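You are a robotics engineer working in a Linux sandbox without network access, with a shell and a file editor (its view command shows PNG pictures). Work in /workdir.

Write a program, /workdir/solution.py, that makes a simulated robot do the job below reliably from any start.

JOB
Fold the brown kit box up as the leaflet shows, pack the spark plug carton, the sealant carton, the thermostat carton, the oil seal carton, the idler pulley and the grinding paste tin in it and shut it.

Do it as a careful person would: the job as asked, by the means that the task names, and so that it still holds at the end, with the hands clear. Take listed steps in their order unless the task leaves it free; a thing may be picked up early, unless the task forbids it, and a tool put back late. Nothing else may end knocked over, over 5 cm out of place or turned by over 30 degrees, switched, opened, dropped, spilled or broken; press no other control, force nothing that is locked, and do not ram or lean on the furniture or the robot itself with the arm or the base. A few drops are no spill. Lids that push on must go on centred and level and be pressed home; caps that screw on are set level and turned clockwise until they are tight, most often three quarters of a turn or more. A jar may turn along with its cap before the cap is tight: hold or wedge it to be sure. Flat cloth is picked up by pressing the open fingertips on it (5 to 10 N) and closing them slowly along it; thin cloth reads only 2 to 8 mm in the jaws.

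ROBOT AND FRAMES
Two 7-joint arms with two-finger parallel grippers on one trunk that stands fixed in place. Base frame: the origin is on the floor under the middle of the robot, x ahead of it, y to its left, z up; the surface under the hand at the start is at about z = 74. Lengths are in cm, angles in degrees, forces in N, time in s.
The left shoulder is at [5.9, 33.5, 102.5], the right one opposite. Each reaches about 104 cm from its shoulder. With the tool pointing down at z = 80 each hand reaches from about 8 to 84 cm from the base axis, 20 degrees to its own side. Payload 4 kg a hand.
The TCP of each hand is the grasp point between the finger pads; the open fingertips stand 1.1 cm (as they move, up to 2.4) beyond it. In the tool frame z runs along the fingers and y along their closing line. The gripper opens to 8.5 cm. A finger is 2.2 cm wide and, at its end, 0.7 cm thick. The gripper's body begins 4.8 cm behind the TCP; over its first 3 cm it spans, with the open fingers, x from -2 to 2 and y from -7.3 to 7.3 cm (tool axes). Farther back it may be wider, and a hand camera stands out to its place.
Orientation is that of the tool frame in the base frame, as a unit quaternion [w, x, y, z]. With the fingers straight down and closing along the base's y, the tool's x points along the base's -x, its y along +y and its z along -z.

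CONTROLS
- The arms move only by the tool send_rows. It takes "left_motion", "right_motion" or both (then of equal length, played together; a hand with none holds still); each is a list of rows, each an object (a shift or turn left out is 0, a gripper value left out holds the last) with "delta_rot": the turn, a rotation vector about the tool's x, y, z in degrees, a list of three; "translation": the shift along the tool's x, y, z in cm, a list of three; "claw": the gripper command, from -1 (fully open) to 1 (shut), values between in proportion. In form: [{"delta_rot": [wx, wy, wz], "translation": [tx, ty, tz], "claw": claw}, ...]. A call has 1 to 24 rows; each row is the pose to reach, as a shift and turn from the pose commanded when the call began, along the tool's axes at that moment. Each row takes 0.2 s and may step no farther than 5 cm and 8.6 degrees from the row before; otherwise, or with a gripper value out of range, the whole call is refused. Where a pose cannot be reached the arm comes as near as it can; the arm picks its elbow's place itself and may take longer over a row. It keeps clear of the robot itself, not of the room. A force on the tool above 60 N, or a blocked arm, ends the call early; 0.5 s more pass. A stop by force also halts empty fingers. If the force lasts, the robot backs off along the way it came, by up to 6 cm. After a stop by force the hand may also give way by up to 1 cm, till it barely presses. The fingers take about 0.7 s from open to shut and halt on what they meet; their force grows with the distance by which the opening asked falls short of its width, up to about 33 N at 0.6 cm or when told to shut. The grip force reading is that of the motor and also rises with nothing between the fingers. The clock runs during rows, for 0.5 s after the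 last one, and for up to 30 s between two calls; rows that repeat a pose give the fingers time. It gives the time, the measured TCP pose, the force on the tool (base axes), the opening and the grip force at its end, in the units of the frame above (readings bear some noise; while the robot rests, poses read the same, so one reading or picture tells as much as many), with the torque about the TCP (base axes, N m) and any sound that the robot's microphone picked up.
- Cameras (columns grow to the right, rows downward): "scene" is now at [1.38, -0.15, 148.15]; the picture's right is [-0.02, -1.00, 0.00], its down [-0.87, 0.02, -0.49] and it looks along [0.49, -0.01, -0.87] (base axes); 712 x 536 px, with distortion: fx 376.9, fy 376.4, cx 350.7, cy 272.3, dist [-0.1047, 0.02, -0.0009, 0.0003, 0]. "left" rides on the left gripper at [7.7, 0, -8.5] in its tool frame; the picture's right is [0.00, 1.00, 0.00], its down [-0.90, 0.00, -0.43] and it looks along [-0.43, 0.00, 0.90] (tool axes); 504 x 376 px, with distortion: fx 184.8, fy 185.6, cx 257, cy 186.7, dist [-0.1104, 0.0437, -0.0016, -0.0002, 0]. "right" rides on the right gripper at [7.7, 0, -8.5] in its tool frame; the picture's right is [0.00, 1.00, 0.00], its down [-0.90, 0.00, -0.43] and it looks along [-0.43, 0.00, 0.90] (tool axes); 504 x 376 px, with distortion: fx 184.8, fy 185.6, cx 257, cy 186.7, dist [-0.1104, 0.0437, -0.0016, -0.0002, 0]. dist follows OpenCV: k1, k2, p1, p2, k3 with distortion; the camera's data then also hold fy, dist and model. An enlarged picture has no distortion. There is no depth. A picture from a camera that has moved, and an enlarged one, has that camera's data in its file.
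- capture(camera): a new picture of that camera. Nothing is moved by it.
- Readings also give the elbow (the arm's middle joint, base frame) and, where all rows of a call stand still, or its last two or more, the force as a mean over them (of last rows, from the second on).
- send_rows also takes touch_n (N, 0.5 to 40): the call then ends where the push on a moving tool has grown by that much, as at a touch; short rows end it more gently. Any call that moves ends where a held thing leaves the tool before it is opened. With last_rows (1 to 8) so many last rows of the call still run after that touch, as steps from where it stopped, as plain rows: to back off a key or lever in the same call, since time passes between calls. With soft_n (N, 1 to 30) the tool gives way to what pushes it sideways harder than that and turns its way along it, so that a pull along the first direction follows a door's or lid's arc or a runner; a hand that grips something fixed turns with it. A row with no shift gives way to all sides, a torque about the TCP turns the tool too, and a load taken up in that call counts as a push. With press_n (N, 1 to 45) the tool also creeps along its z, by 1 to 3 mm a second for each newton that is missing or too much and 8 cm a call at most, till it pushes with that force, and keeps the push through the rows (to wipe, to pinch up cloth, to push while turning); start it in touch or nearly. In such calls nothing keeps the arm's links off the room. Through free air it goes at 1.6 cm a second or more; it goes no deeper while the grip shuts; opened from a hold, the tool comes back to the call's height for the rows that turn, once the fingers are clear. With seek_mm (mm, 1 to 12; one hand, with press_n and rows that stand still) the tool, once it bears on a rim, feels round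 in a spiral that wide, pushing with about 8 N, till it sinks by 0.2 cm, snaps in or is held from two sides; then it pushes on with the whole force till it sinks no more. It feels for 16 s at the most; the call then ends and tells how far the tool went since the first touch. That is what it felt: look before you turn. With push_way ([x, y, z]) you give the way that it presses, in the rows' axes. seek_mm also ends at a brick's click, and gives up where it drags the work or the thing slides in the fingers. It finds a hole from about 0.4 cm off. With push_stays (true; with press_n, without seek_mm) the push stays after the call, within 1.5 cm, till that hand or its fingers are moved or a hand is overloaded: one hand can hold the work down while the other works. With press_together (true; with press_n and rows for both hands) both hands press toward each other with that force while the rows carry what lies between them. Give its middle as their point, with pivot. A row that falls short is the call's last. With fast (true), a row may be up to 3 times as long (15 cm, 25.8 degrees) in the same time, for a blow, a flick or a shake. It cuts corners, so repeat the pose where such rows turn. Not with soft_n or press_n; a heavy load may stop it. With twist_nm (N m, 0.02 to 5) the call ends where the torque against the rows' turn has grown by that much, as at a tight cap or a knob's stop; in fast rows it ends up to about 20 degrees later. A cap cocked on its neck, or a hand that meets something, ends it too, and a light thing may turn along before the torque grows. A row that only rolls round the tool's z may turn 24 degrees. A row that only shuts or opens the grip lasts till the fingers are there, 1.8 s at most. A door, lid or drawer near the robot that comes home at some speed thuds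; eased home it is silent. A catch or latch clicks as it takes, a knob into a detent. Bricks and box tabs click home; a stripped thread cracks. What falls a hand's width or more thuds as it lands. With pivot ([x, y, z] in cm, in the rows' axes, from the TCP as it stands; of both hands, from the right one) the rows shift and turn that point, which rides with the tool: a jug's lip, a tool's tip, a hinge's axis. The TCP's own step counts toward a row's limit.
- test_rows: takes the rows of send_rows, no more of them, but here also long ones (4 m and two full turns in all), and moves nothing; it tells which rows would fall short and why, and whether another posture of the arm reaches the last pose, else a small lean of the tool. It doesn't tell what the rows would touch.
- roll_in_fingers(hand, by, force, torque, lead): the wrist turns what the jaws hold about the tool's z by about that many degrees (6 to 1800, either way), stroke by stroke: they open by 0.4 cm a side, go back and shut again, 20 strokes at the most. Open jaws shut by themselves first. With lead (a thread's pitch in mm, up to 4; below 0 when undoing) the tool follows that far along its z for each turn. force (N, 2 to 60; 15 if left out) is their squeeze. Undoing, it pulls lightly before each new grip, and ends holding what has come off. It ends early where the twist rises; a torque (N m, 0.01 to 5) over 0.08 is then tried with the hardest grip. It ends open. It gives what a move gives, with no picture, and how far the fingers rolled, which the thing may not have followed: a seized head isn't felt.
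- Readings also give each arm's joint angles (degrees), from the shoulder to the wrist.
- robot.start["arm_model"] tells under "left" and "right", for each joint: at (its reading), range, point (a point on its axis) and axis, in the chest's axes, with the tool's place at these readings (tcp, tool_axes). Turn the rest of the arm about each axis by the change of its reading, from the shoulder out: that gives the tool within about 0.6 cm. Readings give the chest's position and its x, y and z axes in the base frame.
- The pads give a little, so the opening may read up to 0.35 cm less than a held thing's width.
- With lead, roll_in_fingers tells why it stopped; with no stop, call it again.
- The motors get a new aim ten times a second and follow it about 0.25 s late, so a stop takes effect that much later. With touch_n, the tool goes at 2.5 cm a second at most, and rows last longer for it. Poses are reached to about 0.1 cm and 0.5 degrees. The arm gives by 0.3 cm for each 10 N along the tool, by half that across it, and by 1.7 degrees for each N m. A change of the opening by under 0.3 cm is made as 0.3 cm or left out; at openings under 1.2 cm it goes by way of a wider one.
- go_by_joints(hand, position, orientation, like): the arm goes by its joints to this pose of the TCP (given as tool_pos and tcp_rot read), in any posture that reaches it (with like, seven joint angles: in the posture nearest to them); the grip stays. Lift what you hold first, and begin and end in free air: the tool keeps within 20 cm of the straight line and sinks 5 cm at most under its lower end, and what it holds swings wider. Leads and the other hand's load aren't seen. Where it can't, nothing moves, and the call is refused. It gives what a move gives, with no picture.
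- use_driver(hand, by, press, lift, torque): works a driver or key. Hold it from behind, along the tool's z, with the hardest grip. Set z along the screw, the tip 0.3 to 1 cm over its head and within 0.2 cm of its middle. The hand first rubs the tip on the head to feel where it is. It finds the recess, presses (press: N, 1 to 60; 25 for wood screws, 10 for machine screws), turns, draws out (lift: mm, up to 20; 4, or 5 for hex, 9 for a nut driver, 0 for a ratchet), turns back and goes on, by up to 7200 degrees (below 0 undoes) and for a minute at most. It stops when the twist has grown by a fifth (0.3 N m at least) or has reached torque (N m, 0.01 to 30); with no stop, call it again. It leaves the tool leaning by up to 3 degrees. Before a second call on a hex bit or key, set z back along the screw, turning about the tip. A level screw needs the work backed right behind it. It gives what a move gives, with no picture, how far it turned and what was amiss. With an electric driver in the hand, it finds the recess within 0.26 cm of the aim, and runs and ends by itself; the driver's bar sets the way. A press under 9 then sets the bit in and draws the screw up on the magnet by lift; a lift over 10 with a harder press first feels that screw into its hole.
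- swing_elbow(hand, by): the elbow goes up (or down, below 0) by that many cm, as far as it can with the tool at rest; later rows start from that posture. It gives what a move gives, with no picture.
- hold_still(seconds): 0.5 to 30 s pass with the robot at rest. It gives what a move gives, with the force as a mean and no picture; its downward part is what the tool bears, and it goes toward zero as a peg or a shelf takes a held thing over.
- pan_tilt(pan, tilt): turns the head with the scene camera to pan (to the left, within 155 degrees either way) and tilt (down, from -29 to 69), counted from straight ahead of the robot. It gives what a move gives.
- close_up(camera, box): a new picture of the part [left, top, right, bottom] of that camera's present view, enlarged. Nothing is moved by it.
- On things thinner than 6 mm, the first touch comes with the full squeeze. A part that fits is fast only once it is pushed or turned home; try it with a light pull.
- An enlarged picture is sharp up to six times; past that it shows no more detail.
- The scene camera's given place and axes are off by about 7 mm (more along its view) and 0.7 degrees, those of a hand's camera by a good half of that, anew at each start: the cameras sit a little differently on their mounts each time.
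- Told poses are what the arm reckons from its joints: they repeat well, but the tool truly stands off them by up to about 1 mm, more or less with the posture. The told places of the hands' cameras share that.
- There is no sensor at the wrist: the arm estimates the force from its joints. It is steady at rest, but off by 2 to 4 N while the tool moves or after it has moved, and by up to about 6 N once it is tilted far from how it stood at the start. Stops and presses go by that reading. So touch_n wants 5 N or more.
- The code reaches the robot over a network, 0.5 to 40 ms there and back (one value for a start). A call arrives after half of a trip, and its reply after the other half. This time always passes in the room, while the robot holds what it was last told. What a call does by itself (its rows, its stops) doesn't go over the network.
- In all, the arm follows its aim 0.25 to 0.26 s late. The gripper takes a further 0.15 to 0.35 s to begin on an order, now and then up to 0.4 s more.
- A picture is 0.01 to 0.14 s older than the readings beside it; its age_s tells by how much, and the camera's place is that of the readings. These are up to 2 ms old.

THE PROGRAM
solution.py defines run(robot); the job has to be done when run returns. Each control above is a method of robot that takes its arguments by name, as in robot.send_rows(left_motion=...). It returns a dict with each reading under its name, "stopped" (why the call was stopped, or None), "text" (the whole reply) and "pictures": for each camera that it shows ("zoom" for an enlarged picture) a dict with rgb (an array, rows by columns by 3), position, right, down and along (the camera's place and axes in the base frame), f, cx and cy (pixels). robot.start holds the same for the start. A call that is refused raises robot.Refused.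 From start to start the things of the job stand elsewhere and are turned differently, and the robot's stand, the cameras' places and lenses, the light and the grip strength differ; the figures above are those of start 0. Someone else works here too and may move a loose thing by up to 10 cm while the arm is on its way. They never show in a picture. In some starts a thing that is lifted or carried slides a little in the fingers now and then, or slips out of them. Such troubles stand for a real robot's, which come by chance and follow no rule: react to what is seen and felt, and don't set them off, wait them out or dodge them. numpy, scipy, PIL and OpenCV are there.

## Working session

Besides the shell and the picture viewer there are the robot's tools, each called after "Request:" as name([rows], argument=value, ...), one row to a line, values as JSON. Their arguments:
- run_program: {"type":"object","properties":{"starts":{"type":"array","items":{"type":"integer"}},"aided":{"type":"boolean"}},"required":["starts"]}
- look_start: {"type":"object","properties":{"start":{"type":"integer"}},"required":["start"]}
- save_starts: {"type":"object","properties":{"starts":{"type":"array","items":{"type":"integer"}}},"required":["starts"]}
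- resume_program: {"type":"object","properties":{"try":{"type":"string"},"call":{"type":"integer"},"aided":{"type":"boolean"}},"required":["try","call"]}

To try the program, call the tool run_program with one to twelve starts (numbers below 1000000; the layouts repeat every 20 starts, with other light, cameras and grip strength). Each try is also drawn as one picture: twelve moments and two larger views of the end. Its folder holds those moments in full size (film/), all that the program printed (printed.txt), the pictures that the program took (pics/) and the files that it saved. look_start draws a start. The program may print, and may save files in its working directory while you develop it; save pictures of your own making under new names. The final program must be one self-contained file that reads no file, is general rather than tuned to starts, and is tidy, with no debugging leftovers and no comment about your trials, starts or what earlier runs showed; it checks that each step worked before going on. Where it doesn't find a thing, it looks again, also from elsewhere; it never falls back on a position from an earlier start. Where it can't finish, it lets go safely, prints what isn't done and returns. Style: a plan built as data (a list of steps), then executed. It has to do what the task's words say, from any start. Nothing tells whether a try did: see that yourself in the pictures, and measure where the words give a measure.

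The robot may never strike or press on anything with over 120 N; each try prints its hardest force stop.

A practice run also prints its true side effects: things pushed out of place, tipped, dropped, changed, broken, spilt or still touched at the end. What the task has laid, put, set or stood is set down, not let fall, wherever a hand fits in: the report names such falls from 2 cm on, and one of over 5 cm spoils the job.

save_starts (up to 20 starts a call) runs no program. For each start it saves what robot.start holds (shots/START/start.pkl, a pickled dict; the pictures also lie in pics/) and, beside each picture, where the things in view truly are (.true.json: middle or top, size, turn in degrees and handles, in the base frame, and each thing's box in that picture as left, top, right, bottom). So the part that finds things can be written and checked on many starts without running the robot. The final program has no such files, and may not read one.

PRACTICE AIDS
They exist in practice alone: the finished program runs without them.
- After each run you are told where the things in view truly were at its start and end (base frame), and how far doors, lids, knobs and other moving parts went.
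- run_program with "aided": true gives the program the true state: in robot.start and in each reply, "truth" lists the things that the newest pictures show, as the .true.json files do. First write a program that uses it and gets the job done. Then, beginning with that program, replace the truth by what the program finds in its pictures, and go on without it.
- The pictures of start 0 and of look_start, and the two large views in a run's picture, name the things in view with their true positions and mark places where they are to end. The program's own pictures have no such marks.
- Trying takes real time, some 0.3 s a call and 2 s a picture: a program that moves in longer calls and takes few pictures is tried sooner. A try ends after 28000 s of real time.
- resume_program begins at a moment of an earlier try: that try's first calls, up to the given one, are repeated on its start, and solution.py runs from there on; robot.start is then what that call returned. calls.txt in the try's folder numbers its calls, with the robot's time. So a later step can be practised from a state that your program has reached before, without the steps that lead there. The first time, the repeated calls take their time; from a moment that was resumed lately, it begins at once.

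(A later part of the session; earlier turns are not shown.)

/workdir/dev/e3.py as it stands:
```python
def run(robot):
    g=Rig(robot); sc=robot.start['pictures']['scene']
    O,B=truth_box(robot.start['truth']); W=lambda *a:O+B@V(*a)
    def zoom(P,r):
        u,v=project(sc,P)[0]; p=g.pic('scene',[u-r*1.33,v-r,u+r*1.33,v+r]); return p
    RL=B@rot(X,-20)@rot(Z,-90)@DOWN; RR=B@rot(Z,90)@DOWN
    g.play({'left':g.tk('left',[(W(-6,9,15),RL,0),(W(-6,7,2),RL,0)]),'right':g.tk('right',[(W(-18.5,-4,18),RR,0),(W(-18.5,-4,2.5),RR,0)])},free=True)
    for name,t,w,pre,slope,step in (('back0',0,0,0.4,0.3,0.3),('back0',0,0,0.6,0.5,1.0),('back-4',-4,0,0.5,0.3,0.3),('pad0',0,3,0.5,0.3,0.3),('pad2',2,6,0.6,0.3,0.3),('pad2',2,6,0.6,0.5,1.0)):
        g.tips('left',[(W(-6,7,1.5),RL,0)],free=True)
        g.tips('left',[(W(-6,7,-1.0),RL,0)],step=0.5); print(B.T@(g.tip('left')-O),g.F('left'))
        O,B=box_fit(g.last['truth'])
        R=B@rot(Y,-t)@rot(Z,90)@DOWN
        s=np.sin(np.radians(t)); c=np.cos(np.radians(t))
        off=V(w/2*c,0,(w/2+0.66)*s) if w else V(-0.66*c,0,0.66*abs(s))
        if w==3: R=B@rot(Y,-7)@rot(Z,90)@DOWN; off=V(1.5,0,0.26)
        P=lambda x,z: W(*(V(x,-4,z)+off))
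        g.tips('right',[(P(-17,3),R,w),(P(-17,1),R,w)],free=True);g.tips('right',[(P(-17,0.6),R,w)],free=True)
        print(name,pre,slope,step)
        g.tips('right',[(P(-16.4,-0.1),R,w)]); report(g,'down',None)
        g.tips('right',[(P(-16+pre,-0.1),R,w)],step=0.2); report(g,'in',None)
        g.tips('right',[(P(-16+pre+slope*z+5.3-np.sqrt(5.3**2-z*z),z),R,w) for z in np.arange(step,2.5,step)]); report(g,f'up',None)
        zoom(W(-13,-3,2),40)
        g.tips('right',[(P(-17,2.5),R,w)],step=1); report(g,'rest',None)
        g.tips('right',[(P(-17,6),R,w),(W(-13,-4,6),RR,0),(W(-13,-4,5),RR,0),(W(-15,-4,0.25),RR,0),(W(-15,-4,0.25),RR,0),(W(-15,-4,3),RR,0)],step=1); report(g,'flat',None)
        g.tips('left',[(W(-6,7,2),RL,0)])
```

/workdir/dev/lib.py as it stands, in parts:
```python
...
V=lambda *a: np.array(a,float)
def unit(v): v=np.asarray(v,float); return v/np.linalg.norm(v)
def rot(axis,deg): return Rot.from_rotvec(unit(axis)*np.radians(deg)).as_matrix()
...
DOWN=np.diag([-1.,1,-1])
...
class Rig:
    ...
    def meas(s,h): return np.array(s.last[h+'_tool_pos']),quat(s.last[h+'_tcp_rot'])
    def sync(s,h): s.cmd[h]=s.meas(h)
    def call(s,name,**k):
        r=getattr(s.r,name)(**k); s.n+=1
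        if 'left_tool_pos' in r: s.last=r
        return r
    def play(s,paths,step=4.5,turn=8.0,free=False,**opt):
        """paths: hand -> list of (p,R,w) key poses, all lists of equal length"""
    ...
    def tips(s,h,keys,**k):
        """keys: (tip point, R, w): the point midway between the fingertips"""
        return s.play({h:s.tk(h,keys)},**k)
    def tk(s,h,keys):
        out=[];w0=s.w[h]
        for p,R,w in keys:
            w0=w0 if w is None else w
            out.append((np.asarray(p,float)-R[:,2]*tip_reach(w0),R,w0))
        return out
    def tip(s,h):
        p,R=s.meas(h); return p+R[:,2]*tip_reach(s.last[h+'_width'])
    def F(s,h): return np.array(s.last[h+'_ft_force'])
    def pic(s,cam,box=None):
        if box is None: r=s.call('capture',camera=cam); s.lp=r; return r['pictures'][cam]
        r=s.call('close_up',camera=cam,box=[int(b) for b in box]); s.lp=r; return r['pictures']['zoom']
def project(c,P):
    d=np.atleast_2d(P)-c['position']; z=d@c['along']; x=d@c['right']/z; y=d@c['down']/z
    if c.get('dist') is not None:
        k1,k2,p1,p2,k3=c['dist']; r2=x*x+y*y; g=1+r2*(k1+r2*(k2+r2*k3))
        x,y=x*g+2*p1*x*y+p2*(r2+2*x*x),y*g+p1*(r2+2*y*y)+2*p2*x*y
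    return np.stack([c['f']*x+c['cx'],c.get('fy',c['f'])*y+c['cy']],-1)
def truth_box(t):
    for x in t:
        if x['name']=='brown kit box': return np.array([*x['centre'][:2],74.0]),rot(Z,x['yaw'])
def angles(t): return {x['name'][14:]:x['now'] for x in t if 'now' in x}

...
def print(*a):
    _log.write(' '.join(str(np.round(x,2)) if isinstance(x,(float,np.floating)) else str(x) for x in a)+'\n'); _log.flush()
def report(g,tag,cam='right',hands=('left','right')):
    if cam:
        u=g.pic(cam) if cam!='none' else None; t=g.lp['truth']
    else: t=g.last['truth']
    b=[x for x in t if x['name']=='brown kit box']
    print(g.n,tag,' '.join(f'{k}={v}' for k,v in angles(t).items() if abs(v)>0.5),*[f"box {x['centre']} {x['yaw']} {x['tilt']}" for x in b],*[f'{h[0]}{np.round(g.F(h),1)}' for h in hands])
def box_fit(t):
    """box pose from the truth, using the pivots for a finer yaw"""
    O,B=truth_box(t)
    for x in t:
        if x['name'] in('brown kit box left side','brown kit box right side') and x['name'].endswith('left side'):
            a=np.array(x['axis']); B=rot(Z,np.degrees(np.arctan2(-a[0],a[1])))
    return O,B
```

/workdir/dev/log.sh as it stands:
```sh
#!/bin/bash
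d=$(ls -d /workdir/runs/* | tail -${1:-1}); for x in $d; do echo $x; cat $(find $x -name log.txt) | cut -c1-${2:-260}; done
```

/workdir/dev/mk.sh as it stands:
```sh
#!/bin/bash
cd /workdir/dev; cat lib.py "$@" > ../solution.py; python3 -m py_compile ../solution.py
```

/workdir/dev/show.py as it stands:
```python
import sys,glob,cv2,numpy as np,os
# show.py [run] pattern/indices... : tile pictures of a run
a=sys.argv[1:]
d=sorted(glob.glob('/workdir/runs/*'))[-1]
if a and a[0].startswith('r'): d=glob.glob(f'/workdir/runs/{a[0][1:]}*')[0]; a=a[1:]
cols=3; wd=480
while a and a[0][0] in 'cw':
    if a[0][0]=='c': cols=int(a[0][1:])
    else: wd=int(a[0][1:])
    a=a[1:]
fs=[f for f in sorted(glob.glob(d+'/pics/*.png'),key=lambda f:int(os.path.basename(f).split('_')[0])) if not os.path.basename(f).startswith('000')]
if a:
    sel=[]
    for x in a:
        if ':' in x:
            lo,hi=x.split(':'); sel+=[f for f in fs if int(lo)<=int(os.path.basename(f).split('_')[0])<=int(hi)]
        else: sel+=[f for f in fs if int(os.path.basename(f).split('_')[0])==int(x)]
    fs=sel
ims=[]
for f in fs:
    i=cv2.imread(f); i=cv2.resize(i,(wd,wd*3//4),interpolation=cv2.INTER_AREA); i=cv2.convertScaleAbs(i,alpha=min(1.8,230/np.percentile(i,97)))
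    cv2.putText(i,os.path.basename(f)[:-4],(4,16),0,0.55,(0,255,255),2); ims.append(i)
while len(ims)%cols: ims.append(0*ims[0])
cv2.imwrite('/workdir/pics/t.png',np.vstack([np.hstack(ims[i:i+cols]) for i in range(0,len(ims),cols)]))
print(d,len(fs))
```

```bash
cd /workdir/dev; cat >> lib.py <<'EOF'
class Kin:
    def __init__(s,start,h):
        m=start['arm_model'][h]; C=np.array(start['chest axes']).T; c=np.array(start['chest position'])
        s.q0=np.array(m['at']); s.lim=np.array(m['range']); s.pt=np.array(m['point'])@C.T+c; s.ax=np.array([unit(a) for a in m['axis']])@C.T
        s.p0=C@m['tcp']+c; s.R0=Rot.from_matrix(C@np.array(m['tool_axes']).T).as_matrix()
    def fk(s,q):
        R=np.eye(3); t=np.zeros(3); pts=[]; axs=[]
        Rs=Rot.from_rotvec(s.ax*np.radians(q-s.q0)[:,None]).as_matrix()
        for i in range(7):
            pts.append(R@s.pt[i]+t); axs.append(R@s.ax[i])
            t=t+R@(s.pt[i]-Rs[i]@s.pt[i]); R=R@Rs[i]
        return R@s.p0+t,R@s.R0,np.array(pts),np.array(axs)
    def ik(s,p,R,q,pull=None,n=60):
        q=np.array(q,float)
        for i in range(n):
            p1,R1,pts,axs=s.fk(q)
            e=np.r_[(p-p1)/30,Rot.from_matrix(R@R1.T).as_rotvec()]
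            J=np.vstack([np.cross(axs,p1-pts).T/30,axs.T]); Ji=J.T@np.linalg.inv(J@J.T+1e-4*np.eye(6))
            d=Ji@e
            if pull is not None and i<n-8: d+=(np.eye(7)-Ji@J)@np.radians(pull-q)*0.3
            elif np.linalg.norm(e)<1e-4: break
            q=np.clip(q+np.degrees(d)*min(1,0.3/max(1e-9,np.abs(d).max())),s.lim[:,0],s.lim[:,1])
        return q,np.linalg.norm(e)*30
def toq(R): x,y,z,w=Rot.from_matrix(R).as_quat(); return [w,x,y,z]
def jump(g,h,p,R,like):
    q,e=Kin(g.r.start,h).ik(p,R,like,pull=np.array(like,float)) if 'arm_model' in g.r.start else (np.array(like),0)
    r=g.call('go_by_joints',hand=h,position=list(map(float,p)),orientation=list(map(float,toq(R))),like=list(map(float,q))); g.sync(h)
    print('jump',h,q.round(),round(e,2),r[h+'_joint angles'],r['clock'])
FLIP=V(-5,50,-55,95,-125,-65,-20)
EOF
python3 - <<'EOF'
s=open('e3.py').read()
s=s.replace("    g.play({'left':g.tk('left',[(W(-6,9,15)","    jump(g,'left',W(-6,22,25),RL,FLIP); jump(g,'right',W(-10,-18,25),RR,FLIP)\n    g.play({'left':g.tk('left',[(W(-6,9,15)")
s=s.replace("print(B.T@(g.tip('left')-O),g.F('left'))","print(B.T@(g.tip('left')-O),g.F('left'),g.last['left_joint angles'],g.last['right_joint angles'])")
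open('e3.py','w').write(s)
EOF
./mk.sh e3.py
```

```text
(no output)
```

Request:
run_program(starts=[8], aided=true)

```text
start 8: the program ran to its end; ended at 111 s after 69 calls; force stops 0; side effects: none; picture: runs/009_start8/film.png
truly, at the start (base frame, cm): brown kit box middle [57.3, -7.8, 74.1], turned -12.0 degrees; spark plug carton middle [50.3, 32.0, 75.2], turned -80.0 degrees; brown kit box inside top [57.3, -7.6, 74.3], turned -12.0 degrees; sealant carton middle [82.1, 26.1, 75.1], turned 116.0 degrees; thermostat carton middle [42.3, -30.4, 75.4], turned -28.0 degrees; oil seal carton middle [47.0, -42.9, 74.9], turned 136.0 degrees; idler pulley middle [72.9, -37.5, 75.2], turned 147.0 degrees; grinding paste tin middle [60.2, 37.0, 75.2], turned -136.0 degrees; brown kit box inner wall middle [53.8, -24.1, 74.1], turned to -0.0 degrees (shut 90.0, open 0.0); brown kit box wall top middle [54.4, -21.3, 74.1], turned to -0.0 degrees (shut 90.0, open 0.0); brown kit box front wall middle [55.0, -18.4, 74.1], turned to -0.0 degrees (shut 90.0, open 0.0); brown kit box right front ear middle [68.1, -21.1, 74.1], turned to -0.0 degrees (shut 90.0, open 0.0); brown kit box left lid wing middle [49.8, 15.8, 74.1], turned to 0.0 degrees (shut 90.0, open 0.0); brown kit box left front ear middle [42.0, -15.5, 74.1], turned to -0.0 degrees (shut 90.0, open 0.0); brown kit box lid middle [61.7, 12.9, 74.1], turned to 0.0 degrees (shut 90.0, open 0.0); brown kit box lid flap middle [63.8, 22.5, 74.1], turned to 0.0 degrees (shut 90.0, open 0.0)
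truly, at the end (base frame, cm): brown kit box middle [60.4, -7.4, 74.1], turned -2.0 degrees; spark plug carton middle [50.3, 32.0, 75.2], turned -80.0 degrees; brown kit box inside top [60.4, -7.2, 74.3], turned -2.0 degrees; sealant carton middle [82.1, 26.1, 75.1], turned 116.0 degrees; thermostat carton middle [42.3, -30.4, 75.4], turned -28.0 degrees; oil seal carton middle [47.0, -42.9, 74.9], turned 136.0 degrees; idler pulley middle [72.9, -37.5, 75.2], turned 147.0 degrees; grinding paste tin middle [60.2, 37.0, 75.2], turned -136.0 degrees; brown kit box left side middle [47.1, -6.8, 74.2], turned to 0.1 degrees (shut 90.0, open 0.0); brown kit box back wall middle [60.8, 3.5, 74.2], turned to 0.1 degrees (shut 90.0, open 0.0); brown kit box left back ear middle [47.5, 4.0, 74.2], turned to 1.3 degrees (shut 90.0, open 0.0); brown kit box left front ear middle [46.6, -17.5, 74.2], turned to 0.0 degrees (shut 90.0, open 0.0); brown kit box lid middle [61.3, 13.8, 74.2], turned to -0.1 degrees (shut 90.0, open 0.0); brown kit box left lid wing middle [49.0, 14.6, 74.2], turned to 0.0 degrees (shut 90.0, open 0.0); brown kit box front wall middle [59.9, -18.2, 74.2], turned to 0.1 degrees (shut 90.0, open 0.0); brown kit box wall top middle [59.8, -21.2, 74.2], turned to -0.1 degrees (shut 90.0, open 0.0)
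truly, parts that move: brown kit box inner wall turns from 90 (shut) to 0 (open) degrees: -0 at the start, -0 to -0 on the way, -0 at the end; brown kit box wall top turns from 90 (shut) to 0 (open) degrees: -0 at the start, -0.1 to -0 on the way, -0.1 at the end; brown kit box front wall turns from 90 (shut) to 0 (open) degrees: -0 at the start, -0.2 to 0.1 on the way, 0.1 at the end; brown kit box right front ear turns from 90 (shut) to 0 (open) degrees: -0 at the start, -0 to -0 on the way, -0 at the end; brown kit box left lid wing turns from 90 (shut) to 0 (open) degrees: 0 at the start, 0 to 0 on the way, 0 at the end; brown kit box left front ear turns from 90 (shut) to 0 (open) degrees: -0 at the start, -0.1 to -0 on the way, 0 at the end; brown kit box lid turns from 90 (shut) to 0 (open) degrees: 0 at the start, -0.3 to 0 on the way, -0.1 at the end; brown kit box lid flap turns from 90 (shut) to 0 (open) degrees: 0 at the start, 0 to 0 on the way, 0 at the end
```

```bash
cd /workdir; dev/log.sh; python3 dev/show.py c3 w400
```

```text
/workdir/runs/009_start8
jump left [ -25.   60.  -89.   74. -135.  -84.   52.] 0.0 [-24.9, 59.7, -87.5, 73.8, -135.4, -83.8, 52.1] 10.2
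jump right [ -36.   44.  -89.   99. -136.  -83.   18.] 0.0 [-35.7, 42.3, -87.6, 98.9, -137.2, -81.8, 19.3] 21.0
[-5.93  6.94  0.58] [-5.7  4.9 26.2] [-9.1, 74.7, -71.6, 85.5, -119.4, -56.5, 36.3] [-0.4, 54.7, -62.1, 111.6, -118.8, -55.3, -15.1]
back0 0.4 0.3 0.3
8 down  box [57.3, -7.8, 74.1] -12.0 0 l[-5.4  4.5 25.8] r[-2.3 -0.9  1.2]
9 in  box [57.3, -7.8, 74.1] -12.0 0 l[-5.   4.3 25.7] r[-6.  -0.1  1.7]
10 up left side=0.7 left back ear=1.3 box [57.7, -7.8, 74.1] -11.0 0 l[-2.1  2.1 24.5] r[-0.4  0.1  0.1]
12 rest left side=0.7 left back ear=1.3 right back ear=1.2 box [57.7, -7.8, 74.1] -11.0 0 l[-2.1  1.9 24.5] r[ 0.5 -0.4  0.3]
13 flat left back ear=1.3 box [57.7, -7.8, 74.1] -11.0 0 l[-2.2  2.  24.5] r[-0.6 -0.6 -1.3]
[-5.9   6.9   0.56] [-5.7  5.6 27.9] [-8.9, 74.4, -71.2, 85.6, -119.5, -56.1, 35.7] [-2.7, 55.9, -62.3, 106.5, -120.3, -58.0, -8.2]
back0 0.6 0.5 1.0
19 down left back ear=1.3 right back ear=1.2 box [57.6, -7.8, 74.1] -11.0 0 l[-5.4  5.1 27.3] r[-1.7 -0.5  2. ]
20 in left back ear=1.3 box [57.7, -7.8, 74.1] -11.0 0 l[-3.6  3.9 26.9] r[-6.6  0.   2.8]
21 up left back ear=1.4 box [58.3, -7.7, 74.1] -9.0 0 l[ 0.7  2.9 25.3] r[-1.8 -1.5 -0.9]
23 rest left back ear=1.4 right back ear=1.2 box [58.3, -7.7, 74.1] -9.0 0 l[ 0.8  2.6 25.4] r[-0.8 -1.2 -0.3]
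24 flat left back ear=1.4 box [58.3, -7.7, 74.1] -9.0 0 l[ 0.8  2.6 25.3] r[ 1.2 -0.2 -0.9]
[-5.93  6.99  0.55] [-6.9  5.8 28.8] [-8.4, 74.3, -70.9, 84.6, -120.2, -56.8, 36.4] [-3.0, 56.2, -62.5, 106.3, -120.1, -58.3, -8.0]
back-4 0.5 0.3 0.3
30 down left back ear=1.3 box [58.3, -7.7, 74.1] -9.0 0 l[-6.4  5.5 28.5] r[-2.  -1.5  2.8]
31 in left back ear=1.3 box [58.3, -7.7, 74.1] -9.0 0 l[-5.5  4.9 28.3] r[-8.  -0.7  3.6]
32 up left side=0.7 left back ear=1.3 box [58.7, -7.7, 74.1] -8.0 0 l[-2.2  3.1 26.9] r[-1.8 -0.6 -1.7]
34 rest left side=0.7 left back ear=1.3 right back ear=1.2 box [58.7, -7.7, 74.1] -8.0 0 l[-1.9  2.9 26.8] r[-0.5 -1.8 -1. ]
35 flat left back ear=1.3 box [58.7, -7.7, 74.1] -8.0 0 l[-1.8  2.5 26.8] r[-3.1  0.5 -0.9]
[-5.89  6.88  0.56] [-5.7  5.  28.1] [-8.5, 75.0, -71.7, 83.9, -119.7, -57.3, 36.6] [-3.9, 56.3, -62.1, 105.4, -120.6, -58.5, -5.7]
pad0 0.5 0.3 0.3
41 down left back ear=1.3 box [58.7, -7.7, 74.1] -8.0 0 l[-5.1  4.3 27.7] r[-2.1 -0.5  3. ]
42 in left back ear=1.3 box [58.7, -7.7, 74.1] -8.0 0 l[-3.9  4.3 27.6] r[-6.1  0.5  3.8]
43 up left side=0.7 left back ear=1.3 box [59.1, -7.7, 74.2] -7.0 0 l[-0.7  2.1 25.8] r[-0.5 -1.2 -1. ]
45 rest left side=0.7 left back ear=1.3 right back ear=1.2 box [59.1, -7.7, 74.2] -7.0 0 l[-0.6  2.2 26. ] r[ 0.2 -1.7 -1.6]
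46 flat left back ear=1.3 box [59.1, -7.8, 74.1] -7.0 0 l[-0.8  2.  25.9] r[-0.8 -0.2 -0.1]
[-5.94  7.    0.57] [-6.1  5.7 25.9] [-8.3, 75.1, -71.6, 83.0, -120.1, -57.8, 37.6] [-4.1, 56.0, -61.7, 105.4, -120.7, -58.3, -5.5]
pad2 0.6 0.3 0.3
52 down left back ear=1.3 box [59.0, -7.7, 74.1] -7.0 0 l[-5.3  5.1 25.2] r[-1.7 -0.3  2.9]
53 in left back ear=1.3 box [59.2, -7.8, 74.1] -7.0 0 l[-4.   4.2 24.6] r[-7.8 -0.6  3.5]
54 up left side=0.7 left back ear=1.3 box [59.5, -7.7, 74.1] -6.0 0 l[-1.1  2.9 23.4] r[-1.1  0.3 -0.8]
56 rest left side=0.7 left back ear=1.3 box [59.5, -7.7, 74.1] -6.0 0 l[-1.   2.9 23.3] r[0.5 0.6 0. ]
57 flat left back ear=1.3 box [59.5, -7.7, 74.1] -6.0 0 l[-0.7  2.6 23. ] r[-0.6 -1.  -1.5]
[-5.9   7.01  0.58] [-5.6  5.7 25. ] [-8.1, 74.9, -71.3, 82.8, -120.4, -57.5, 37.4] [-4.7, 56.3, -62.1, 105.0, -120.4, -58.8, -4.7]
pad2 0.6 0.5 1.0
63 down left back ear=1.3 box [59.5, -7.7, 74.1] -6.0 0 l[-5.1  5.2 24.6] r[-2.7 -0.2  4. ]
64 in left back ear=1.3 box [59.6, -7.7, 74.1] -6.0 0 l[-4.2  4.7 24. ] r[-6.   0.4  3.5]
65 up left side=9.2 back wall=4.9 left back ear=4.1 box [60.5, -7.3, 74.8] -2.0 5 l[ 1.3  2.9 22.4] r[-9.2 -3.8 -1.9]
67 rest left back ear=1.4 box [60.5, -7.4, 74.1] -2.0 0 l[ 0.9  2.7 22.1] r[-1.7 -0.9  0.2]
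68 flat left back ear=1.4 right back ear=0.8 box [60.5, -7.4, 74.1] -2.0 0 l[ 1.   2.6 22.1] r[-1.4  0.  -1. ]
/workdir/runs/009_start8 6
```

```bash
cd /workdir/dev; cat > e4.py <<'EOF'
def run(robot):
    g=Rig(robot); sc=robot.start['pictures']['scene']
    O,B=truth_box(robot.start['truth']); W=lambda *a:O+B@V(*a)
    def zoom(P,r):
        u,v=project(sc,P)[0]; p=g.pic('scene',[u-r*1.33,v-r,u+r*1.33,v+r]); return p
    RL=B@rot(X,-20)@rot(Z,-90)@DOWN; RR=B@rot(Z,90)@DOWN
    jump(g,'right',W(-10,-18,25),RR,FLIP)
    g.tips('right',[(W(-13,0,10),RR,0)],free=True)
    for name,w0,w1,t0,dz in (('a',7.2,6.2,-2,0.5),('b',7.2,5.8,-2,0.8),('c',8,7,-2,0.5),('d',7.2,6.2,-4,0.5)):
        O,B=box_fit(g.last['truth'])
        R0=B@rot(Y,t0)@rot(Z,90)@DOWN
        xm=-16.4+w0/2
        g.tips('right',[(W(xm,0,3),R0,w0),(W(xm,0,1.5),R0,w0),(W(xm,0,1.5),R0,w0)],free=True);g.tips('right',[(W(xm,0,1),R0,w0)],free=True)
        print(name,g.last['right_width'])
        g.tips('right',[(W(xm,0,0.15-dz),R0,w0)],step=0.4); report(g,'down',None)
        g.tips('right',[(W(xm,0,0.15-dz),R0,w1)]*3); report(g,'in',None); print(g.last['right_width'],g.last['right_grip_force'],B.T@(g.tip('right')-O))
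        piv=V(xm+w1/2+0.4,0,0.3-dz)
        for a0,a1 in ((0,10),(10,20),(20,35)):
            g.tips('right',[(W(*(piv+rot(Y,a)@(V(xm,0,0.15-dz)-piv))),B@rot(Y,a)@B.T@R0,w1) for a in np.linspace(a0,a1,5)]); report(g,f'up {a1}',None);print(g.last['right_width'],g.last['right_grip_force'])
        zoom(W(-13,0,2),40)
        p,R=g.cmd['right']
        g.play({'right':[(p+Z*1.0,R,8.5)]*4+[(p+Z*8,R,8.5)]}); report(g,'rest',None)
        g.tips('right',[(W(-13,-4,8),RR,0),(W(-13,-4,5),RR,0),(W(-15,-4,0.25),RR,0),(W(-15,-4,0.25),RR,0),(W(-15,-4,5),RR,0)],step=2); report(g,'flat',None)
EOF
./mk.sh e4.py
```

```text
(no output)
```

Request:
run_program(starts=[8], aided=true)

```text
start 8: the program ran to its end; ended at 74 s after 42 calls; force stops 0; side effects: none; picture: runs/010_start8/film.png
truly, at the start (base frame, cm): brown kit box middle [57.3, -7.8, 74.1], turned -12.0 degrees; spark plug carton middle [50.3, 32.0, 75.2], turned -80.0 degrees; brown kit box inside top [57.3, -7.6, 74.3], turned -12.0 degrees; sealant carton middle [82.1, 26.1, 75.1], turned 116.0 degrees; thermostat carton middle [42.3, -30.4, 75.4], turned -28.0 degrees; oil seal carton middle [47.0, -42.9, 74.9], turned 136.0 degrees; idler pulley middle [72.9, -37.5, 75.2], turned 147.0 degrees; grinding paste tin middle [60.2, 37.0, 75.2], turned -136.0 degrees; brown kit box inner wall middle [53.8, -24.1, 74.1], turned to -0.0 degrees (shut 90.0, open 0.0); brown kit box wall top middle [54.4, -21.3, 74.1], turned to -0.0 degrees (shut 90.0, open 0.0); brown kit box front wall middle [55.0, -18.4, 74.1], turned to -0.0 degrees (shut 90.0, open 0.0); brown kit box right front ear middle [68.1, -21.1, 74.1], turned to -0.0 degrees (shut 90.0, open 0.0); brown kit box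 left lid wing middle [49.8, 15.8, 74.1], turned to 0.0 degrees (shut 90.0, open 0.0); brown kit box left front ear middle [42.0, -15.5, 74.1], turned to -0.0 degrees (shut 90.0, open 0.0); brown kit box lid middle [61.7, 12.9, 74.1], turned to 0.0 degrees (shut 90.0, open 0.0); brown kit box lid flap middle [63.8, 22.5, 74.1], turned to 0.0 degrees (shut 90.0, open 0.0)
truly, at the end (base frame, cm): brown kit box middle [56.1, -7.7, 74.1], turned -14.0 degrees; spark plug carton middle [50.3, 32.0, 75.2], turned -80.0 degrees; brown kit box inside top [56.2, -7.5, 74.3], turned -14.0 degrees; sealant carton middle [82.1, 26.1, 75.1], turned 116.0 degrees; thermostat carton middle [42.3, -30.4, 75.4], turned -28.0 degrees; oil seal carton middle [47.0, -42.9, 74.9], turned 136.0 degrees; idler pulley middle [72.9, -37.5, 75.2], turned 147.0 degrees; grinding paste tin middle [60.2, 37.0, 75.2], turned -136.0 degrees; brown kit box left side middle [43.2, -4.6, 74.2], turned to 1.1 degrees (shut 90.0, open 0.0); brown kit box left front ear middle [40.7, -15.0, 74.2], turned to 0.5 degrees (shut 90.0, open 0.0); brown kit box left back ear middle [45.7, 5.9, 74.2], turned to 0.2 degrees (shut 90.0, open 0.0); brown kit box front wall middle [53.6, -18.2, 74.2], turned to 0.0 degrees (shut 90.0, open 0.0); brown kit box wall top middle [52.9, -21.1, 74.2], turned to -0.0 degrees (shut 90.0, open 0.0); brown kit box inner wall middle [52.2, -24.0, 74.2], turned to -0.0 degrees (shut 90.0, open 0.0); brown kit box back wall middle [58.7, 2.8, 74.1], turned to 0.0 degrees (shut 90.0, open 0.0); brown kit box left lid wing middle [49.3, 16.0, 74.2], turned to 0.1 degrees (shut 90.0, open 0.0)
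truly, parts that move: brown kit box inner wall turns from 90 (shut) to 0 (open) degrees: -0 at the start, -0 to -0 on the way, -0 at the end; brown kit box wall top turns from 90 (shut) to 0 (open) degrees: -0 at the start, -0 to -0 on the way, -0 at the end; brown kit box front wall turns from 90 (shut) to 0 (open) degrees: -0 at the start, -0 to 0.2 on the way, 0 at the end; brown kit box right front ear turns from 90 (shut) to 0 (open) degrees: -0 at the start, -0 to -0 on the way, -0 at the end; brown kit box left lid wing turns from 90 (shut) to 0 (open) degrees: 0 at the start, 0 to 0.1 on the way, 0.1 at the end; brown kit box left front ear turns from 90 (shut) to 0 (open) degrees: -0 at the start, -0 to 0.5 on the way, 0.5 at the end; brown kit box lid turns from 90 (shut) to 0 (open) degrees: 0 at the start, 0 to 0 on the way, 0 at the end; brown kit box lid flap turns from 90 (shut) to 0 (open) degrees: 0 at the start, 0 to 0 on the way, 0 at the end
```

```bash
cd /workdir; dev/log.sh; python3 dev/show.py c2 w400
```

```text
/workdir/runs/010_start8
jump right [ -36.   44.  -89.   99. -136.  -83.   18.] 0.0 [-35.9, 41.9, -87.4, 99.2, -137.5, -81.3, 19.8] 11.5
a 7.2
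5 down  box [57.3, -7.8, 74.1] -12.0 0 l[-0.2 -0.7  0.9] r[-1.  -0.3  7.9]
6 in  box [57.3, -7.7, 74.1] -12.0 0 l[ 0.1 -0.7  1. ] r[-2.7 -0.6  8.1]
6.37 6.1 [-12.76   0.04   0.13]
  stopped 7 stopped in row 5 (right hand): the held thing left the tool; the commanded pose is now the measured one
7 up 10  box [57.3, -7.7, 74.1] -12.0 0 l[-0.3 -0.6  0.9] r[-1.7  1.7  0.4]
6.21 0.1
8 up 20  box [57.3, -7.7, 74.1] -12.0 0 l[-0.1 -0.7  0.7] r[ 2.2 -0.7  4.6]
6.34 2.5
9 up 35  box [57.0, -7.7, 74.1] -12.0 0 l[-0.4 -0.7  0.7] r[-1.   0.7  2.8]
6.27 0.2
11 rest  box [57.0, -7.7, 74.1] -12.0 0 l[-0.5 -0.8  0.6] r[ 0.4 -0.3 -2.4]
12 flat  box [57.0, -7.7, 74.2] -12.0 0 l[-0.7 -0.6  0.5] r[-0.6  0.  -2.3]
b 7.2
15 down  box [57.0, -7.7, 74.1] -12.0 0 l[-1.  -0.5  0.5] r[-3.5 -3.7 15.6]
16 in  box [57.0, -7.7, 74.1] -13.0 0 l[-0.6 -0.3  0.3] r[-4.5 -2.4 13.6]
6.11 10.9 [-12.9    0.13   0.16]
17 up 10 left side=11.0 box [57.0, -7.7, 74.1] -13.0 0 l[-0.8 -0.6  0.4] r[-5.1 -2.1 11.6]
6.05 8.4
  stopped 18 stopped in row 5 (right hand): the held thing left the tool; the commanded pose is now the measured one
18 up 20 left side=1.1 box [56.8, -7.7, 74.1] -13.0 0 l[0.  0.  0.6] r[-1.1 -0.8  1.5]
5.82 0.0
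19 up 35 left side=1.1 box [56.5, -7.7, 74.1] -13.0 0 l[ 0.  -0.5  0.4] r[0.6 0.6 3.6]
5.92 0.4
21 rest left side=1.1 box [56.5, -7.7, 74.1] -13.0 0 l[-0.2 -0.6  0.2] r[-0.7 -1.4 -1.5]
22 flat left side=1.2 box [56.5, -7.7, 74.2] -13.0 0 l[ 0.  -1.1  0.3] r[ 0.9 -0.7 -1.1]
c 8.03
25 down left side=1.1 box [56.1, -7.8, 74.1] -13.0 0 l[-0.3 -1.   0.4] r[-2.3 -2.7  9.2]
26 in left side=1.6 box [56.3, -7.8, 74.1] -13.0 0 l[-0.1 -0.9  0.2] r[-4.2 -2.3  9.4]
7.2 4.6 [-12.51  -0.02   0.16]
  stopped 27 stopped in row 5 (right hand): the held thing left the tool; the commanded pose is now the measured one
27 up 10 left side=2.8 box [56.4, -7.7, 74.1] -13.0 0 l[ 0.1 -0.6 -0.1] r[0.4 0.  0.3]
7.07 0.1
28 up 20 left side=2.8 box [56.4, -7.7, 74.1] -13.0 0 l[ 0.2 -0.8 -0.1] r[2.3 0.2 5.3]
7.17 2.6
29 up 35 left side=2.8 box [56.2, -7.7, 74.1] -14.0 0 l[-0.1 -0.1  0.5] r[1.4 1.  2.4]
7.17 0.5
31 rest left side=2.8 box [56.2, -7.7, 74.1] -14.0 0 l[ 0.  -0.2  0.6] r[ 0.5 -0.5 -1.9]
32 flat left side=1.1 box [56.1, -7.7, 74.2] -14.0 0 l[0.6 0.1 0.7] r[-2.   0.3 -1.7]
d 7.2
35 down left side=1.1 box [56.1, -7.7, 74.2] -14.0 0 l[0.5 0.4 0.6] r[-3.8 -3.2 10.8]
36 in left side=1.1 box [56.1, -7.7, 74.2] -14.0 0 l[0.6 0.4 0.8] r[-6.8 -1.9 11.1]
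6.37 5.9 [-13.17   0.04   0.15]
37 up 10 left side=1.1 box [56.1, -7.7, 74.1] -14.0 0 l[0.4 0.2 0.8] r[-0.1  0.7  1.2]
6.27 1.4
38 up 20 left side=1.1 box [56.2, -7.7, 74.1] -14.0 0 l[0.5 0.2 0.7] r[-2.3  1.5  2. ]
6.24 0.4
39 up 35 left side=1.1 box [56.2, -7.7, 74.1] -14.0 0 l[0.3 0.4 0.6] r[-1.8  0.2  1.9]
6.24 0.0
41 rest left side=1.1 box [56.2, -7.7, 74.1] -14.0 0 l[0.5 0.2 0.6] r[ 0.4  1.  -2.5]
42 flat left side=1.1 box [56.1, -7.7, 74.1] -14.0 0 l[0.4 0.5 0.7] r[ 0.3 -0.1 -0.5]
/workdir/runs/010_start8 4
```

```bash
cd /workdir/dev; cat > e4.py <<'EOF'
def run(robot):
    g=Rig(robot); sc=robot.start['pictures']['scene']
    O,B=truth_box(robot.start['truth']); W=lambda *a:O+B@V(*a)
    def zoom(P,r):
        u,v=project(sc,P)[0]; p=g.pic('scene',[u-r*1.33,v-r,u+r*1.33,v+r]); return p
    RR=B@rot(Z,90)@DOWN
    jump(g,'right',W(-10,-18,25),RR,FLIP)
    g.tips('right',[(W(-13,0,10),RR,0)],free=True)
    def rep(tag):
        p,R=g.meas('right'); z=B.T@R[:,2]
        print(g.n,tag,angles(g.last['truth']).get('left side'),truth_box(g.last['truth'])[0],'F',B.T@g.F('right'),'T',np.round((B.T@g.last['right_wrist_torque'])[1],2),'w',g.last['right_width'],g.last['right_grip_force'],'tip',B.T@(g.tip('right')-O),'tilt',np.degrees(np.arctan2(-z[0],-z[2])))
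    for name,w0,w1,w2,t0,dz in (('a',8.4,7.0,6.4,0,1.3),('b',8.4,6.6,5.8,0,1.3),('c',8.4,7.0,6.4,-1.5,1.3),('d',7.2,5.7,5.2,-1,1.3)):
        O,B=box_fit(g.last['truth'])
        R0=B@rot(Y,t0)@rot(Z,90)@DOWN
        xm=-16.4+w0/2
        g.tips('right',[(W(xm,0,3),R0,w0),(W(xm,0,1.5),R0,w0),(W(xm,0,1.5),R0,w0)],free=True);g.tips('right',[(W(xm,0,1),R0,w0)],free=True)
        print(name,g.last['right_width'])
        g.tips('right',[(W(xm,0,0.15-dz),R0,w0)],step=0.4); rep('down')
        g.tips('right',[(W(xm,0,0.15-dz),R0,w1)]*3); rep('in')
        piv=V(xm+3.6,0,0.3-dz)
        for a0,a1 in ((0,5),(5,10),(10,15),(15,25)):
            g.tips('right',[(W(*(piv+rot(Y,a)@(V(xm,0,0.15-dz)-piv))),B@rot(Y,a)@B.T@R0,w1+(w2-w1)*min(1,a/15)) for a in np.linspace(a0,a1,4)]); rep(f'up {a1}')
        zoom(W(-13,0,2),40)
        p,R=g.cmd['right']
        g.play({'right':[(p+Z*1.0,R,8.5)]*4+[(p+Z*8,R,8.5)]}); rep('rest')
        g.tips('right',[(W(-13,-4,8),RR,0),(W(-12,-4,5),RR,0),(W(-14,-4,1),RR,0),(W(-15,-4,0.15),RR,0),(W(-15,-4,0.15),RR,0),(W(-15,-4,5),RR,0)],step=2); rep('flat')
EOF
./mk.sh e4.py
```

```text
(no output)
```

Request:
run_program(starts=[8], aided=true)

```text
start 8: the program ran to its end; ended at 84 s after 46 calls; force stops 0; side effects: none; picture: runs/011_start8/film.png
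truly, at the start (base frame, cm): brown kit box middle [57.3, -7.8, 74.1], turned -12.0 degrees; spark plug carton middle [50.3, 32.0, 75.2], turned -80.0 degrees; brown kit box inside top [57.3, -7.6, 74.3], turned -12.0 degrees; sealant carton middle [82.1, 26.1, 75.1], turned 116.0 degrees; thermostat carton middle [42.3, -30.4, 75.4], turned -28.0 degrees; oil seal carton middle [47.0, -42.9, 74.9], turned 136.0 degrees; idler pulley middle [72.9, -37.5, 75.2], turned 147.0 degrees; grinding paste tin middle [60.2, 37.0, 75.2], turned -136.0 degrees; brown kit box inner wall middle [53.8, -24.1, 74.1], turned to -0.0 degrees (shut 90.0, open 0.0); brown kit box wall top middle [54.4, -21.3, 74.1], turned to -0.0 degrees (shut 90.0, open 0.0); brown kit box front wall middle [55.0, -18.4, 74.1], turned to -0.0 degrees (shut 90.0, open 0.0); brown kit box right front ear middle [68.1, -21.1, 74.1], turned to -0.0 degrees (shut 90.0, open 0.0); brown kit box left lid wing middle [49.8, 15.8, 74.1], turned to 0.0 degrees (shut 90.0, open 0.0); brown kit box left front ear middle [42.0, -15.5, 74.1], turned to -0.0 degrees (shut 90.0, open 0.0); brown kit box lid middle [61.7, 12.9, 74.1], turned to 0.0 degrees (shut 90.0, open 0.0); brown kit box lid flap middle [63.8, 22.5, 74.1], turned to 0.0 degrees (shut 90.0, open 0.0)
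truly, at the end (base frame, cm): brown kit box middle [56.4, -9.3, 74.2], turned -19.0 degrees; spark plug carton middle [50.3, 32.0, 75.2], turned -80.0 degrees; brown kit box inside top [56.5, -9.2, 74.3], turned -19.0 degrees; sealant carton middle [82.1, 26.1, 75.1], turned 116.0 degrees; thermostat carton middle [42.3, -30.4, 75.4], turned -28.0 degrees; oil seal carton middle [47.0, -42.9, 74.9], turned 136.0 degrees; idler pulley middle [72.9, -37.5, 75.2], turned 147.0 degrees; grinding paste tin middle [60.2, 37.0, 75.2], turned -136.0 degrees; brown kit box left side middle [43.9, -5.0, 74.7], turned to 11.9 degrees (shut 90.0, open 0.0); brown kit box left front ear middle [40.4, -15.2, 74.7], turned to 0.1 degrees (shut 90.0, open 0.0); brown kit box left back ear middle [47.4, 5.2, 74.7], turned to 0.0 degrees (shut 90.0, open 0.0); brown kit box front wall middle [52.8, -19.6, 74.2], turned to 0.0 degrees (shut 90.0, open 0.0); brown kit box wall top middle [51.9, -22.4, 74.2], turned to -0.0 degrees (shut 90.0, open 0.0); brown kit box inner wall middle [50.9, -25.2, 74.2], turned to -0.0 degrees (shut 90.0, open 0.0); brown kit box back wall middle [59.9, 0.9, 74.2], turned to -0.0 degrees (shut 90.0, open 0.0); brown kit box left lid wing middle [51.9, 14.9, 74.2], turned to 0.7 degrees (shut 90.0, open 0.0)
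truly, parts that move: brown kit box inner wall turns from 90 (shut) to 0 (open) degrees: -0 at the start, -0 to -0 on the way, -0 at the end; brown kit box wall top turns from 90 (shut) to 0 (open) degrees: -0 at the start, -0.1 to -0 on the way, -0 at the end; brown kit box front wall turns from 90 (shut) to 0 (open) degrees: -0 at the start, -0 to 0.2 on the way, 0 at the end; brown kit box right front ear turns from 90 (shut) to 0 (open) degrees: -0 at the start, -0 to -0 on the way, -0 at the end; brown kit box left lid wing turns from 90 (shut) to 0 (open) degrees: 0 at the start, 0 to 0.7 on the way, 0.7 at the end; brown kit box left front ear turns from 90 (shut) to 0 (open) degrees: -0 at the start, -0 to 0.1 on the way, 0.1 at the end; brown kit box lid turns from 90 (shut) to 0 (open) degrees: 0 at the start, 0 to 0 on the way, 0 at the end; brown kit box lid flap turns from 90 (shut) to 0 (open) degrees: 0 at the start, 0 to 0 on the way, 0 at the end
```

```bash
cd /workdir; dev/log.sh; python3 dev/show.py c2 w400
```

```text
/workdir/runs/011_start8
jump right [ -36.   44.  -89.   99. -136.  -83.   18.] 0.0 [-35.9, 41.9, -87.4, 99.2, -137.5, -81.3, 19.8] 11.5
a 8.45
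5 down 0.0 [57.3 -7.8 74. ] F [-1.13 -4.74 23.9 ] T -0.46 w 8.64 4.4 tip [-11.9    0.12   0.1 ] tilt -0.72
6 in 0.6 [57.2 -7.7 74. ] F [-5.68 -3.57 20.2 ] T -1.02 w 7.62 20.3 tip [-12.18   0.17   0.14] tilt -1.51
7 up 5 7.7 [57.2 -7.7 74. ] F [-7.58 -3.77 23.  ] T -0.92 w 7.33 19.3 tip [-12.26   0.21   0.49] tilt 3.37
8 up 10 14.8 [57.2 -7.7 74. ] F [-7.63 -3.99 22.1 ] T -0.98 w 7.17 21.6 tip [-12.22   0.22   0.82] tilt 8.36
9 up 15 20.6 [57.3 -7.7 74. ] F [-6.84 -4.33 21.4 ] T -0.68 w 7.01 18.9 tip [-12.23   0.23   1.07] tilt 13.6
  stopped 10 stopped in row 4 (right hand): the held thing left the tool; the commanded pose is now the measured one
10 up 25 6.3 [57.6 -7.9 74. ] F [-1.38 -0.71  1.4 ] T -0.03 w 6.53 0.1 tip [-11.84   0.13   0.74] tilt 24.6
12 rest 6.3 [57.7 -7.9 74. ] F [-0.21 -0.45 -2.3 ] T 0.05 w 8.51 0.0 tip [-11.51   0.08   9.27] tilt 24.36
13 flat 5.2 [57. -8. 74.] F [-0.27 -0.67 -0.4 ] T 0.03 w 0.0 26.6 tip [-14.93  -4.06   4.93] tilt 0.11
b 8.45
16 down 5.3 [57. -8. 74.] F [ 0.15 -5.41 24.1 ] T -0.13 w 8.64 6.0 tip [-11.93   0.04   0.12] tilt -0.73
17 in 6.0 [57. -8. 74.] F [-6.13 -5.77 23.1 ] T -0.84 w 7.17 19.1 tip [-12.23   0.18   0.16] tilt -1.56
18 up 5 13.0 [57.1 -8.  74. ] F [-8.26 -5.04 22.2 ] T -0.93 w 6.78 21.5 tip [-12.3    0.21   0.49] tilt 3.51
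19 up 10 19.7 [57.1 -8.  74. ] F [-8.22 -5.65 22.5 ] T -0.85 w 6.59 17.5 tip [-12.31   0.23   0.79] tilt 8.67
20 up 15 25.4 [57.2 -8.  74. ] F [-7.09 -4.35 21.3 ] T -0.63 w 6.24 15.6 tip [-12.34   0.27   1.03] tilt 13.9
21 up 25 25.0 [57.9 -8.1 74. ] F [-4.24 -1.21  8.1 ] T -0.27 w 6.11 6.6 tip [-12.02   0.22   0.88] tilt 24.66
23 rest 11.4 [58.1 -8.2 74. ] F [-0.92 -0.01 -1.6 ] T -0.06 w 8.48 0.0 tip [-11.58   0.07   9.14] tilt 25.06
24 flat 8.6 [57.  -8.5 74. ] F [0.66 0.67 0.  ] T -0.05 w 0.0 23.9 tip [-15.    -3.97   5.06] tilt 0.07
c 8.38
27 down 8.3 [56.6 -8.5 74. ] F [-2.44 -5.53 24.2 ] T 0.3 w 8.58 5.2 tip [-12.15  -0.02   0.13] tilt -1.72
28 in 8.6 [56.8 -8.5 74. ] F [-3.8  -4.34 23.7 ] T 0.31 w 7.39 17.5 tip [-12.31   0.03   0.12] tilt -1.86
29 up 5 14.2 [56.8 -8.5 74. ] F [-4.91 -4.44 18.5 ] T -0.61 w 7.36 17.7 tip [-12.26   0.06   0.4 ] tilt 1.95
30 up 10 21.0 [56.8 -8.5 74. ] F [-7.73 -3.96 21.1 ] T -0.75 w 7.1 18.1 tip [-12.27   0.1    0.72] tilt 6.72
31 up 15 28.3 [56.9 -8.5 74. ] F [-6.54 -3.01 21.4 ] T -0.62 w 6.85 17.8 tip [-12.25   0.13   1.04] tilt 11.96
32 up 25 36.1 [57.1 -8.5 74. ] F [-2.69 -2.7  19.  ] T 0.28 w 6.69 6.6 tip [-12.15   0.15   1.25] tilt 23.03
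34 rest 15.7 [57.9 -8.6 74. ] F [-0.43 -0.32 -1.6 ] T 0.1 w 8.51 0.0 tip [-11.64  -0.01   9.05] tilt 22.96
35 flat 11.2 [56.8 -8.9 74. ] F [-0.22  0.04 -0.3 ] T -0.07 w 0.0 23.6 tip [-14.99  -4.02   5.03] tilt -0.44
d 7.23
38 down 11.2 [56.8 -8.9 74. ] F [-0.82 -5.08 22.3 ] T -0.1 w 7.65 10.2 tip [-12.59   0.02   0.13] tilt -1.37
39 in 11.7 [56.9 -8.9 74. ] F [-1.75 -3.79 22.  ] T -0.53 w 6.11 15.7 tip [-12.62   0.12   0.14] tilt -2.15
40 up 5 17.8 [56.9 -8.9 74. ] F [-3.26 -3.32 20.3 ] T -0.71 w 5.95 16.8 tip [-12.67   0.13   0.4 ] tilt 2.69
41 up 10 23.9 [56.9 -8.9 74. ] F [-2.62 -4.69 20.3 ] T -0.6 w 5.73 16.2 tip [-12.73   0.14   0.68] tilt 7.85
42 up 15 29.7 [56.9 -8.9 74. ] F [-5.14 -2.65 21.3 ] T -0.64 w 5.5 14.2 tip [-12.7    0.16   0.95] tilt 13.03
43 up 25 39.6 [56.9 -8.9 74. ] F [-5.71 -1.16 15.2 ] T -0.4 w 5.5 9.4 tip [-12.65   0.15   1.36] tilt 23.53
45 rest 15.6 [57.5 -9.1 74. ] F [-0.74 -0.65 -1.6 ] T 0.03 w 8.51 0.0 tip [-12.08  -0.06   9.37] tilt 24.12
46 flat 11.9 [56.4 -9.3 74. ] F [-0.94 -1.34 -1.8 ] T -0.16 w 0.0 26.8 tip [-14.96  -4.03   5.02] tilt 0.19
/workdir/runs/011_start8 4
```

```bash
cd /workdir/dev; cat >> lib.py <<'EOF'
def frame(z,x):
    z=unit(z); x=unit(x-z*(z@x)); return np.stack([x,np.cross(z,x),z],1)
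def pinch(g,h,edge,u,cam,w0=8.4,w1=6.9,w2=6.0,top=16,dz=1.3,rep=None):
    """edge: point on the table under the free edge; u: outward; cam: side of the camera"""
    R0=frame(-Z,cam); ax=np.cross(u,Z); m=edge+u*(0.4-w0/2)
    g.tips(h,[(m+Z*3,R0,w0),(m+Z*1.5,R0,w0),(m+Z*1.5,R0,w0)],free=True);g.tips(h,[(m+Z,R0,w0)],free=True)
    m0=m+Z*(0.15-dz)
    g.tips(h,[(m0,R0,w0)],step=0.4)
    g.tips(h,[(m0,R0,w1)]*3)
    if rep: rep('in')
    piv=m0-u*3.6+Z*0.15
    g.tips(h,[(piv+rot(ax,a)@(m0-piv),rot(ax,a)@R0,w1+(w2-w1)*a/top) for a in np.linspace(0,top,9)[1:]])
    if rep: rep('up')
    p,R=g.cmd[h]
    g.play({h:[(p+Z*1.0,R,8.5)]*4+[(p+Z*6+u*0.5,R,8.5)]})
    if rep: rep('rest')
EOF
cat > e5.py <<'EOF'
def run(robot):
    g=Rig(robot); sc=robot.start['pictures']['scene']
    O,B=truth_box(robot.start['truth']); W=lambda *a:O+B@V(*a)
    def zoom(P,r):
        u,v=project(sc,P)[0]; p=g.pic('scene',[u-r*1.33,v-r,u+r*1.33,v+r]); return p
    RR=B@rot(Z,90)@DOWN; RL=B@rot(X,-30)@rot(Z,-90)@DOWN
    jump(g,'left',W(-2,22,25),RL,FLIP);jump(g,'right',W(-10,-18,25),RR,FLIP)
    g.tips('right',[(W(-13,0,10),RR,0)],free=True)
    rep=lambda t: report(g,t,None)
    pinch(g,'right',W(-16,0,0),-B@X,-B@Y,rep=rep)
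    O,B=box_fit(g.last['truth'])
    tilt=15; R=B@rot(X,15)@rot(Y,-tilt)@DOWN
    g.tips('right',[(W(-18,-2,8),R,0),(W(-18,-2,2),R,0)],free=True)
    g.tips('left',[(W(-3,2,8),RL,0),(W(-3,2,2),RL,0)],free=True); g.tips('left',[(W(-3,2,1.5),RL,0)],free=True)
    g.tips('left',[(W(-3,2,-0.5),RL,0)],step=0.5); rep('hold')
    g.tips('right',[(W(-18,-2,0.55),R,0)],free=True)
    def arc(a,r=5.35,drop=1.0):
        a=np.radians(a); z=max(0.55,0.15+r*np.sin(a)-drop)
        return W(-10.65-r*np.cos(a)-1.1+0.3,-2,z)
    for a0,a1 in ((10,12),(12,20),(20,35),(35,60)):
        g.tips('right',[(arc(a),R,0) for a in np.linspace(a0,a1,5)]); rep(f'arc {a1}')
    zoom(W(-11,0,3),50)
    R=B@rot(X,15)@DOWN
    def push(a,r=4.0):
        a=np.radians(a); return W(-10.65-r*np.cos(a)-0.15*np.sin(a)-1.1,-2,0.15+r*np.sin(a)-0.15*np.cos(a)+0.17)
    g.tips('right',[(W(-16,-2,3.5),R,0)]); rep('rest')
    prev=70
    for a in (90,110,130,145):
        g.tips('right',[(push(b),R,0) for b in np.arange(prev,a+1,5)]); rep(f'push {a}')
        if a==110: g.call('hold_still',seconds=10); rep('held')
        zoom(W(-11,0,3),50)
        g.tips('right',[(push(b),R,0) for b in np.arange(a,a-46,-5)]+[(push(a-45)-B@X,R,0)]); rep('rest'); prev=a-40
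        g.call('hold_still',seconds=10); rep('later')
EOF
./mk.sh e5.py
```

```text
(no output)
```

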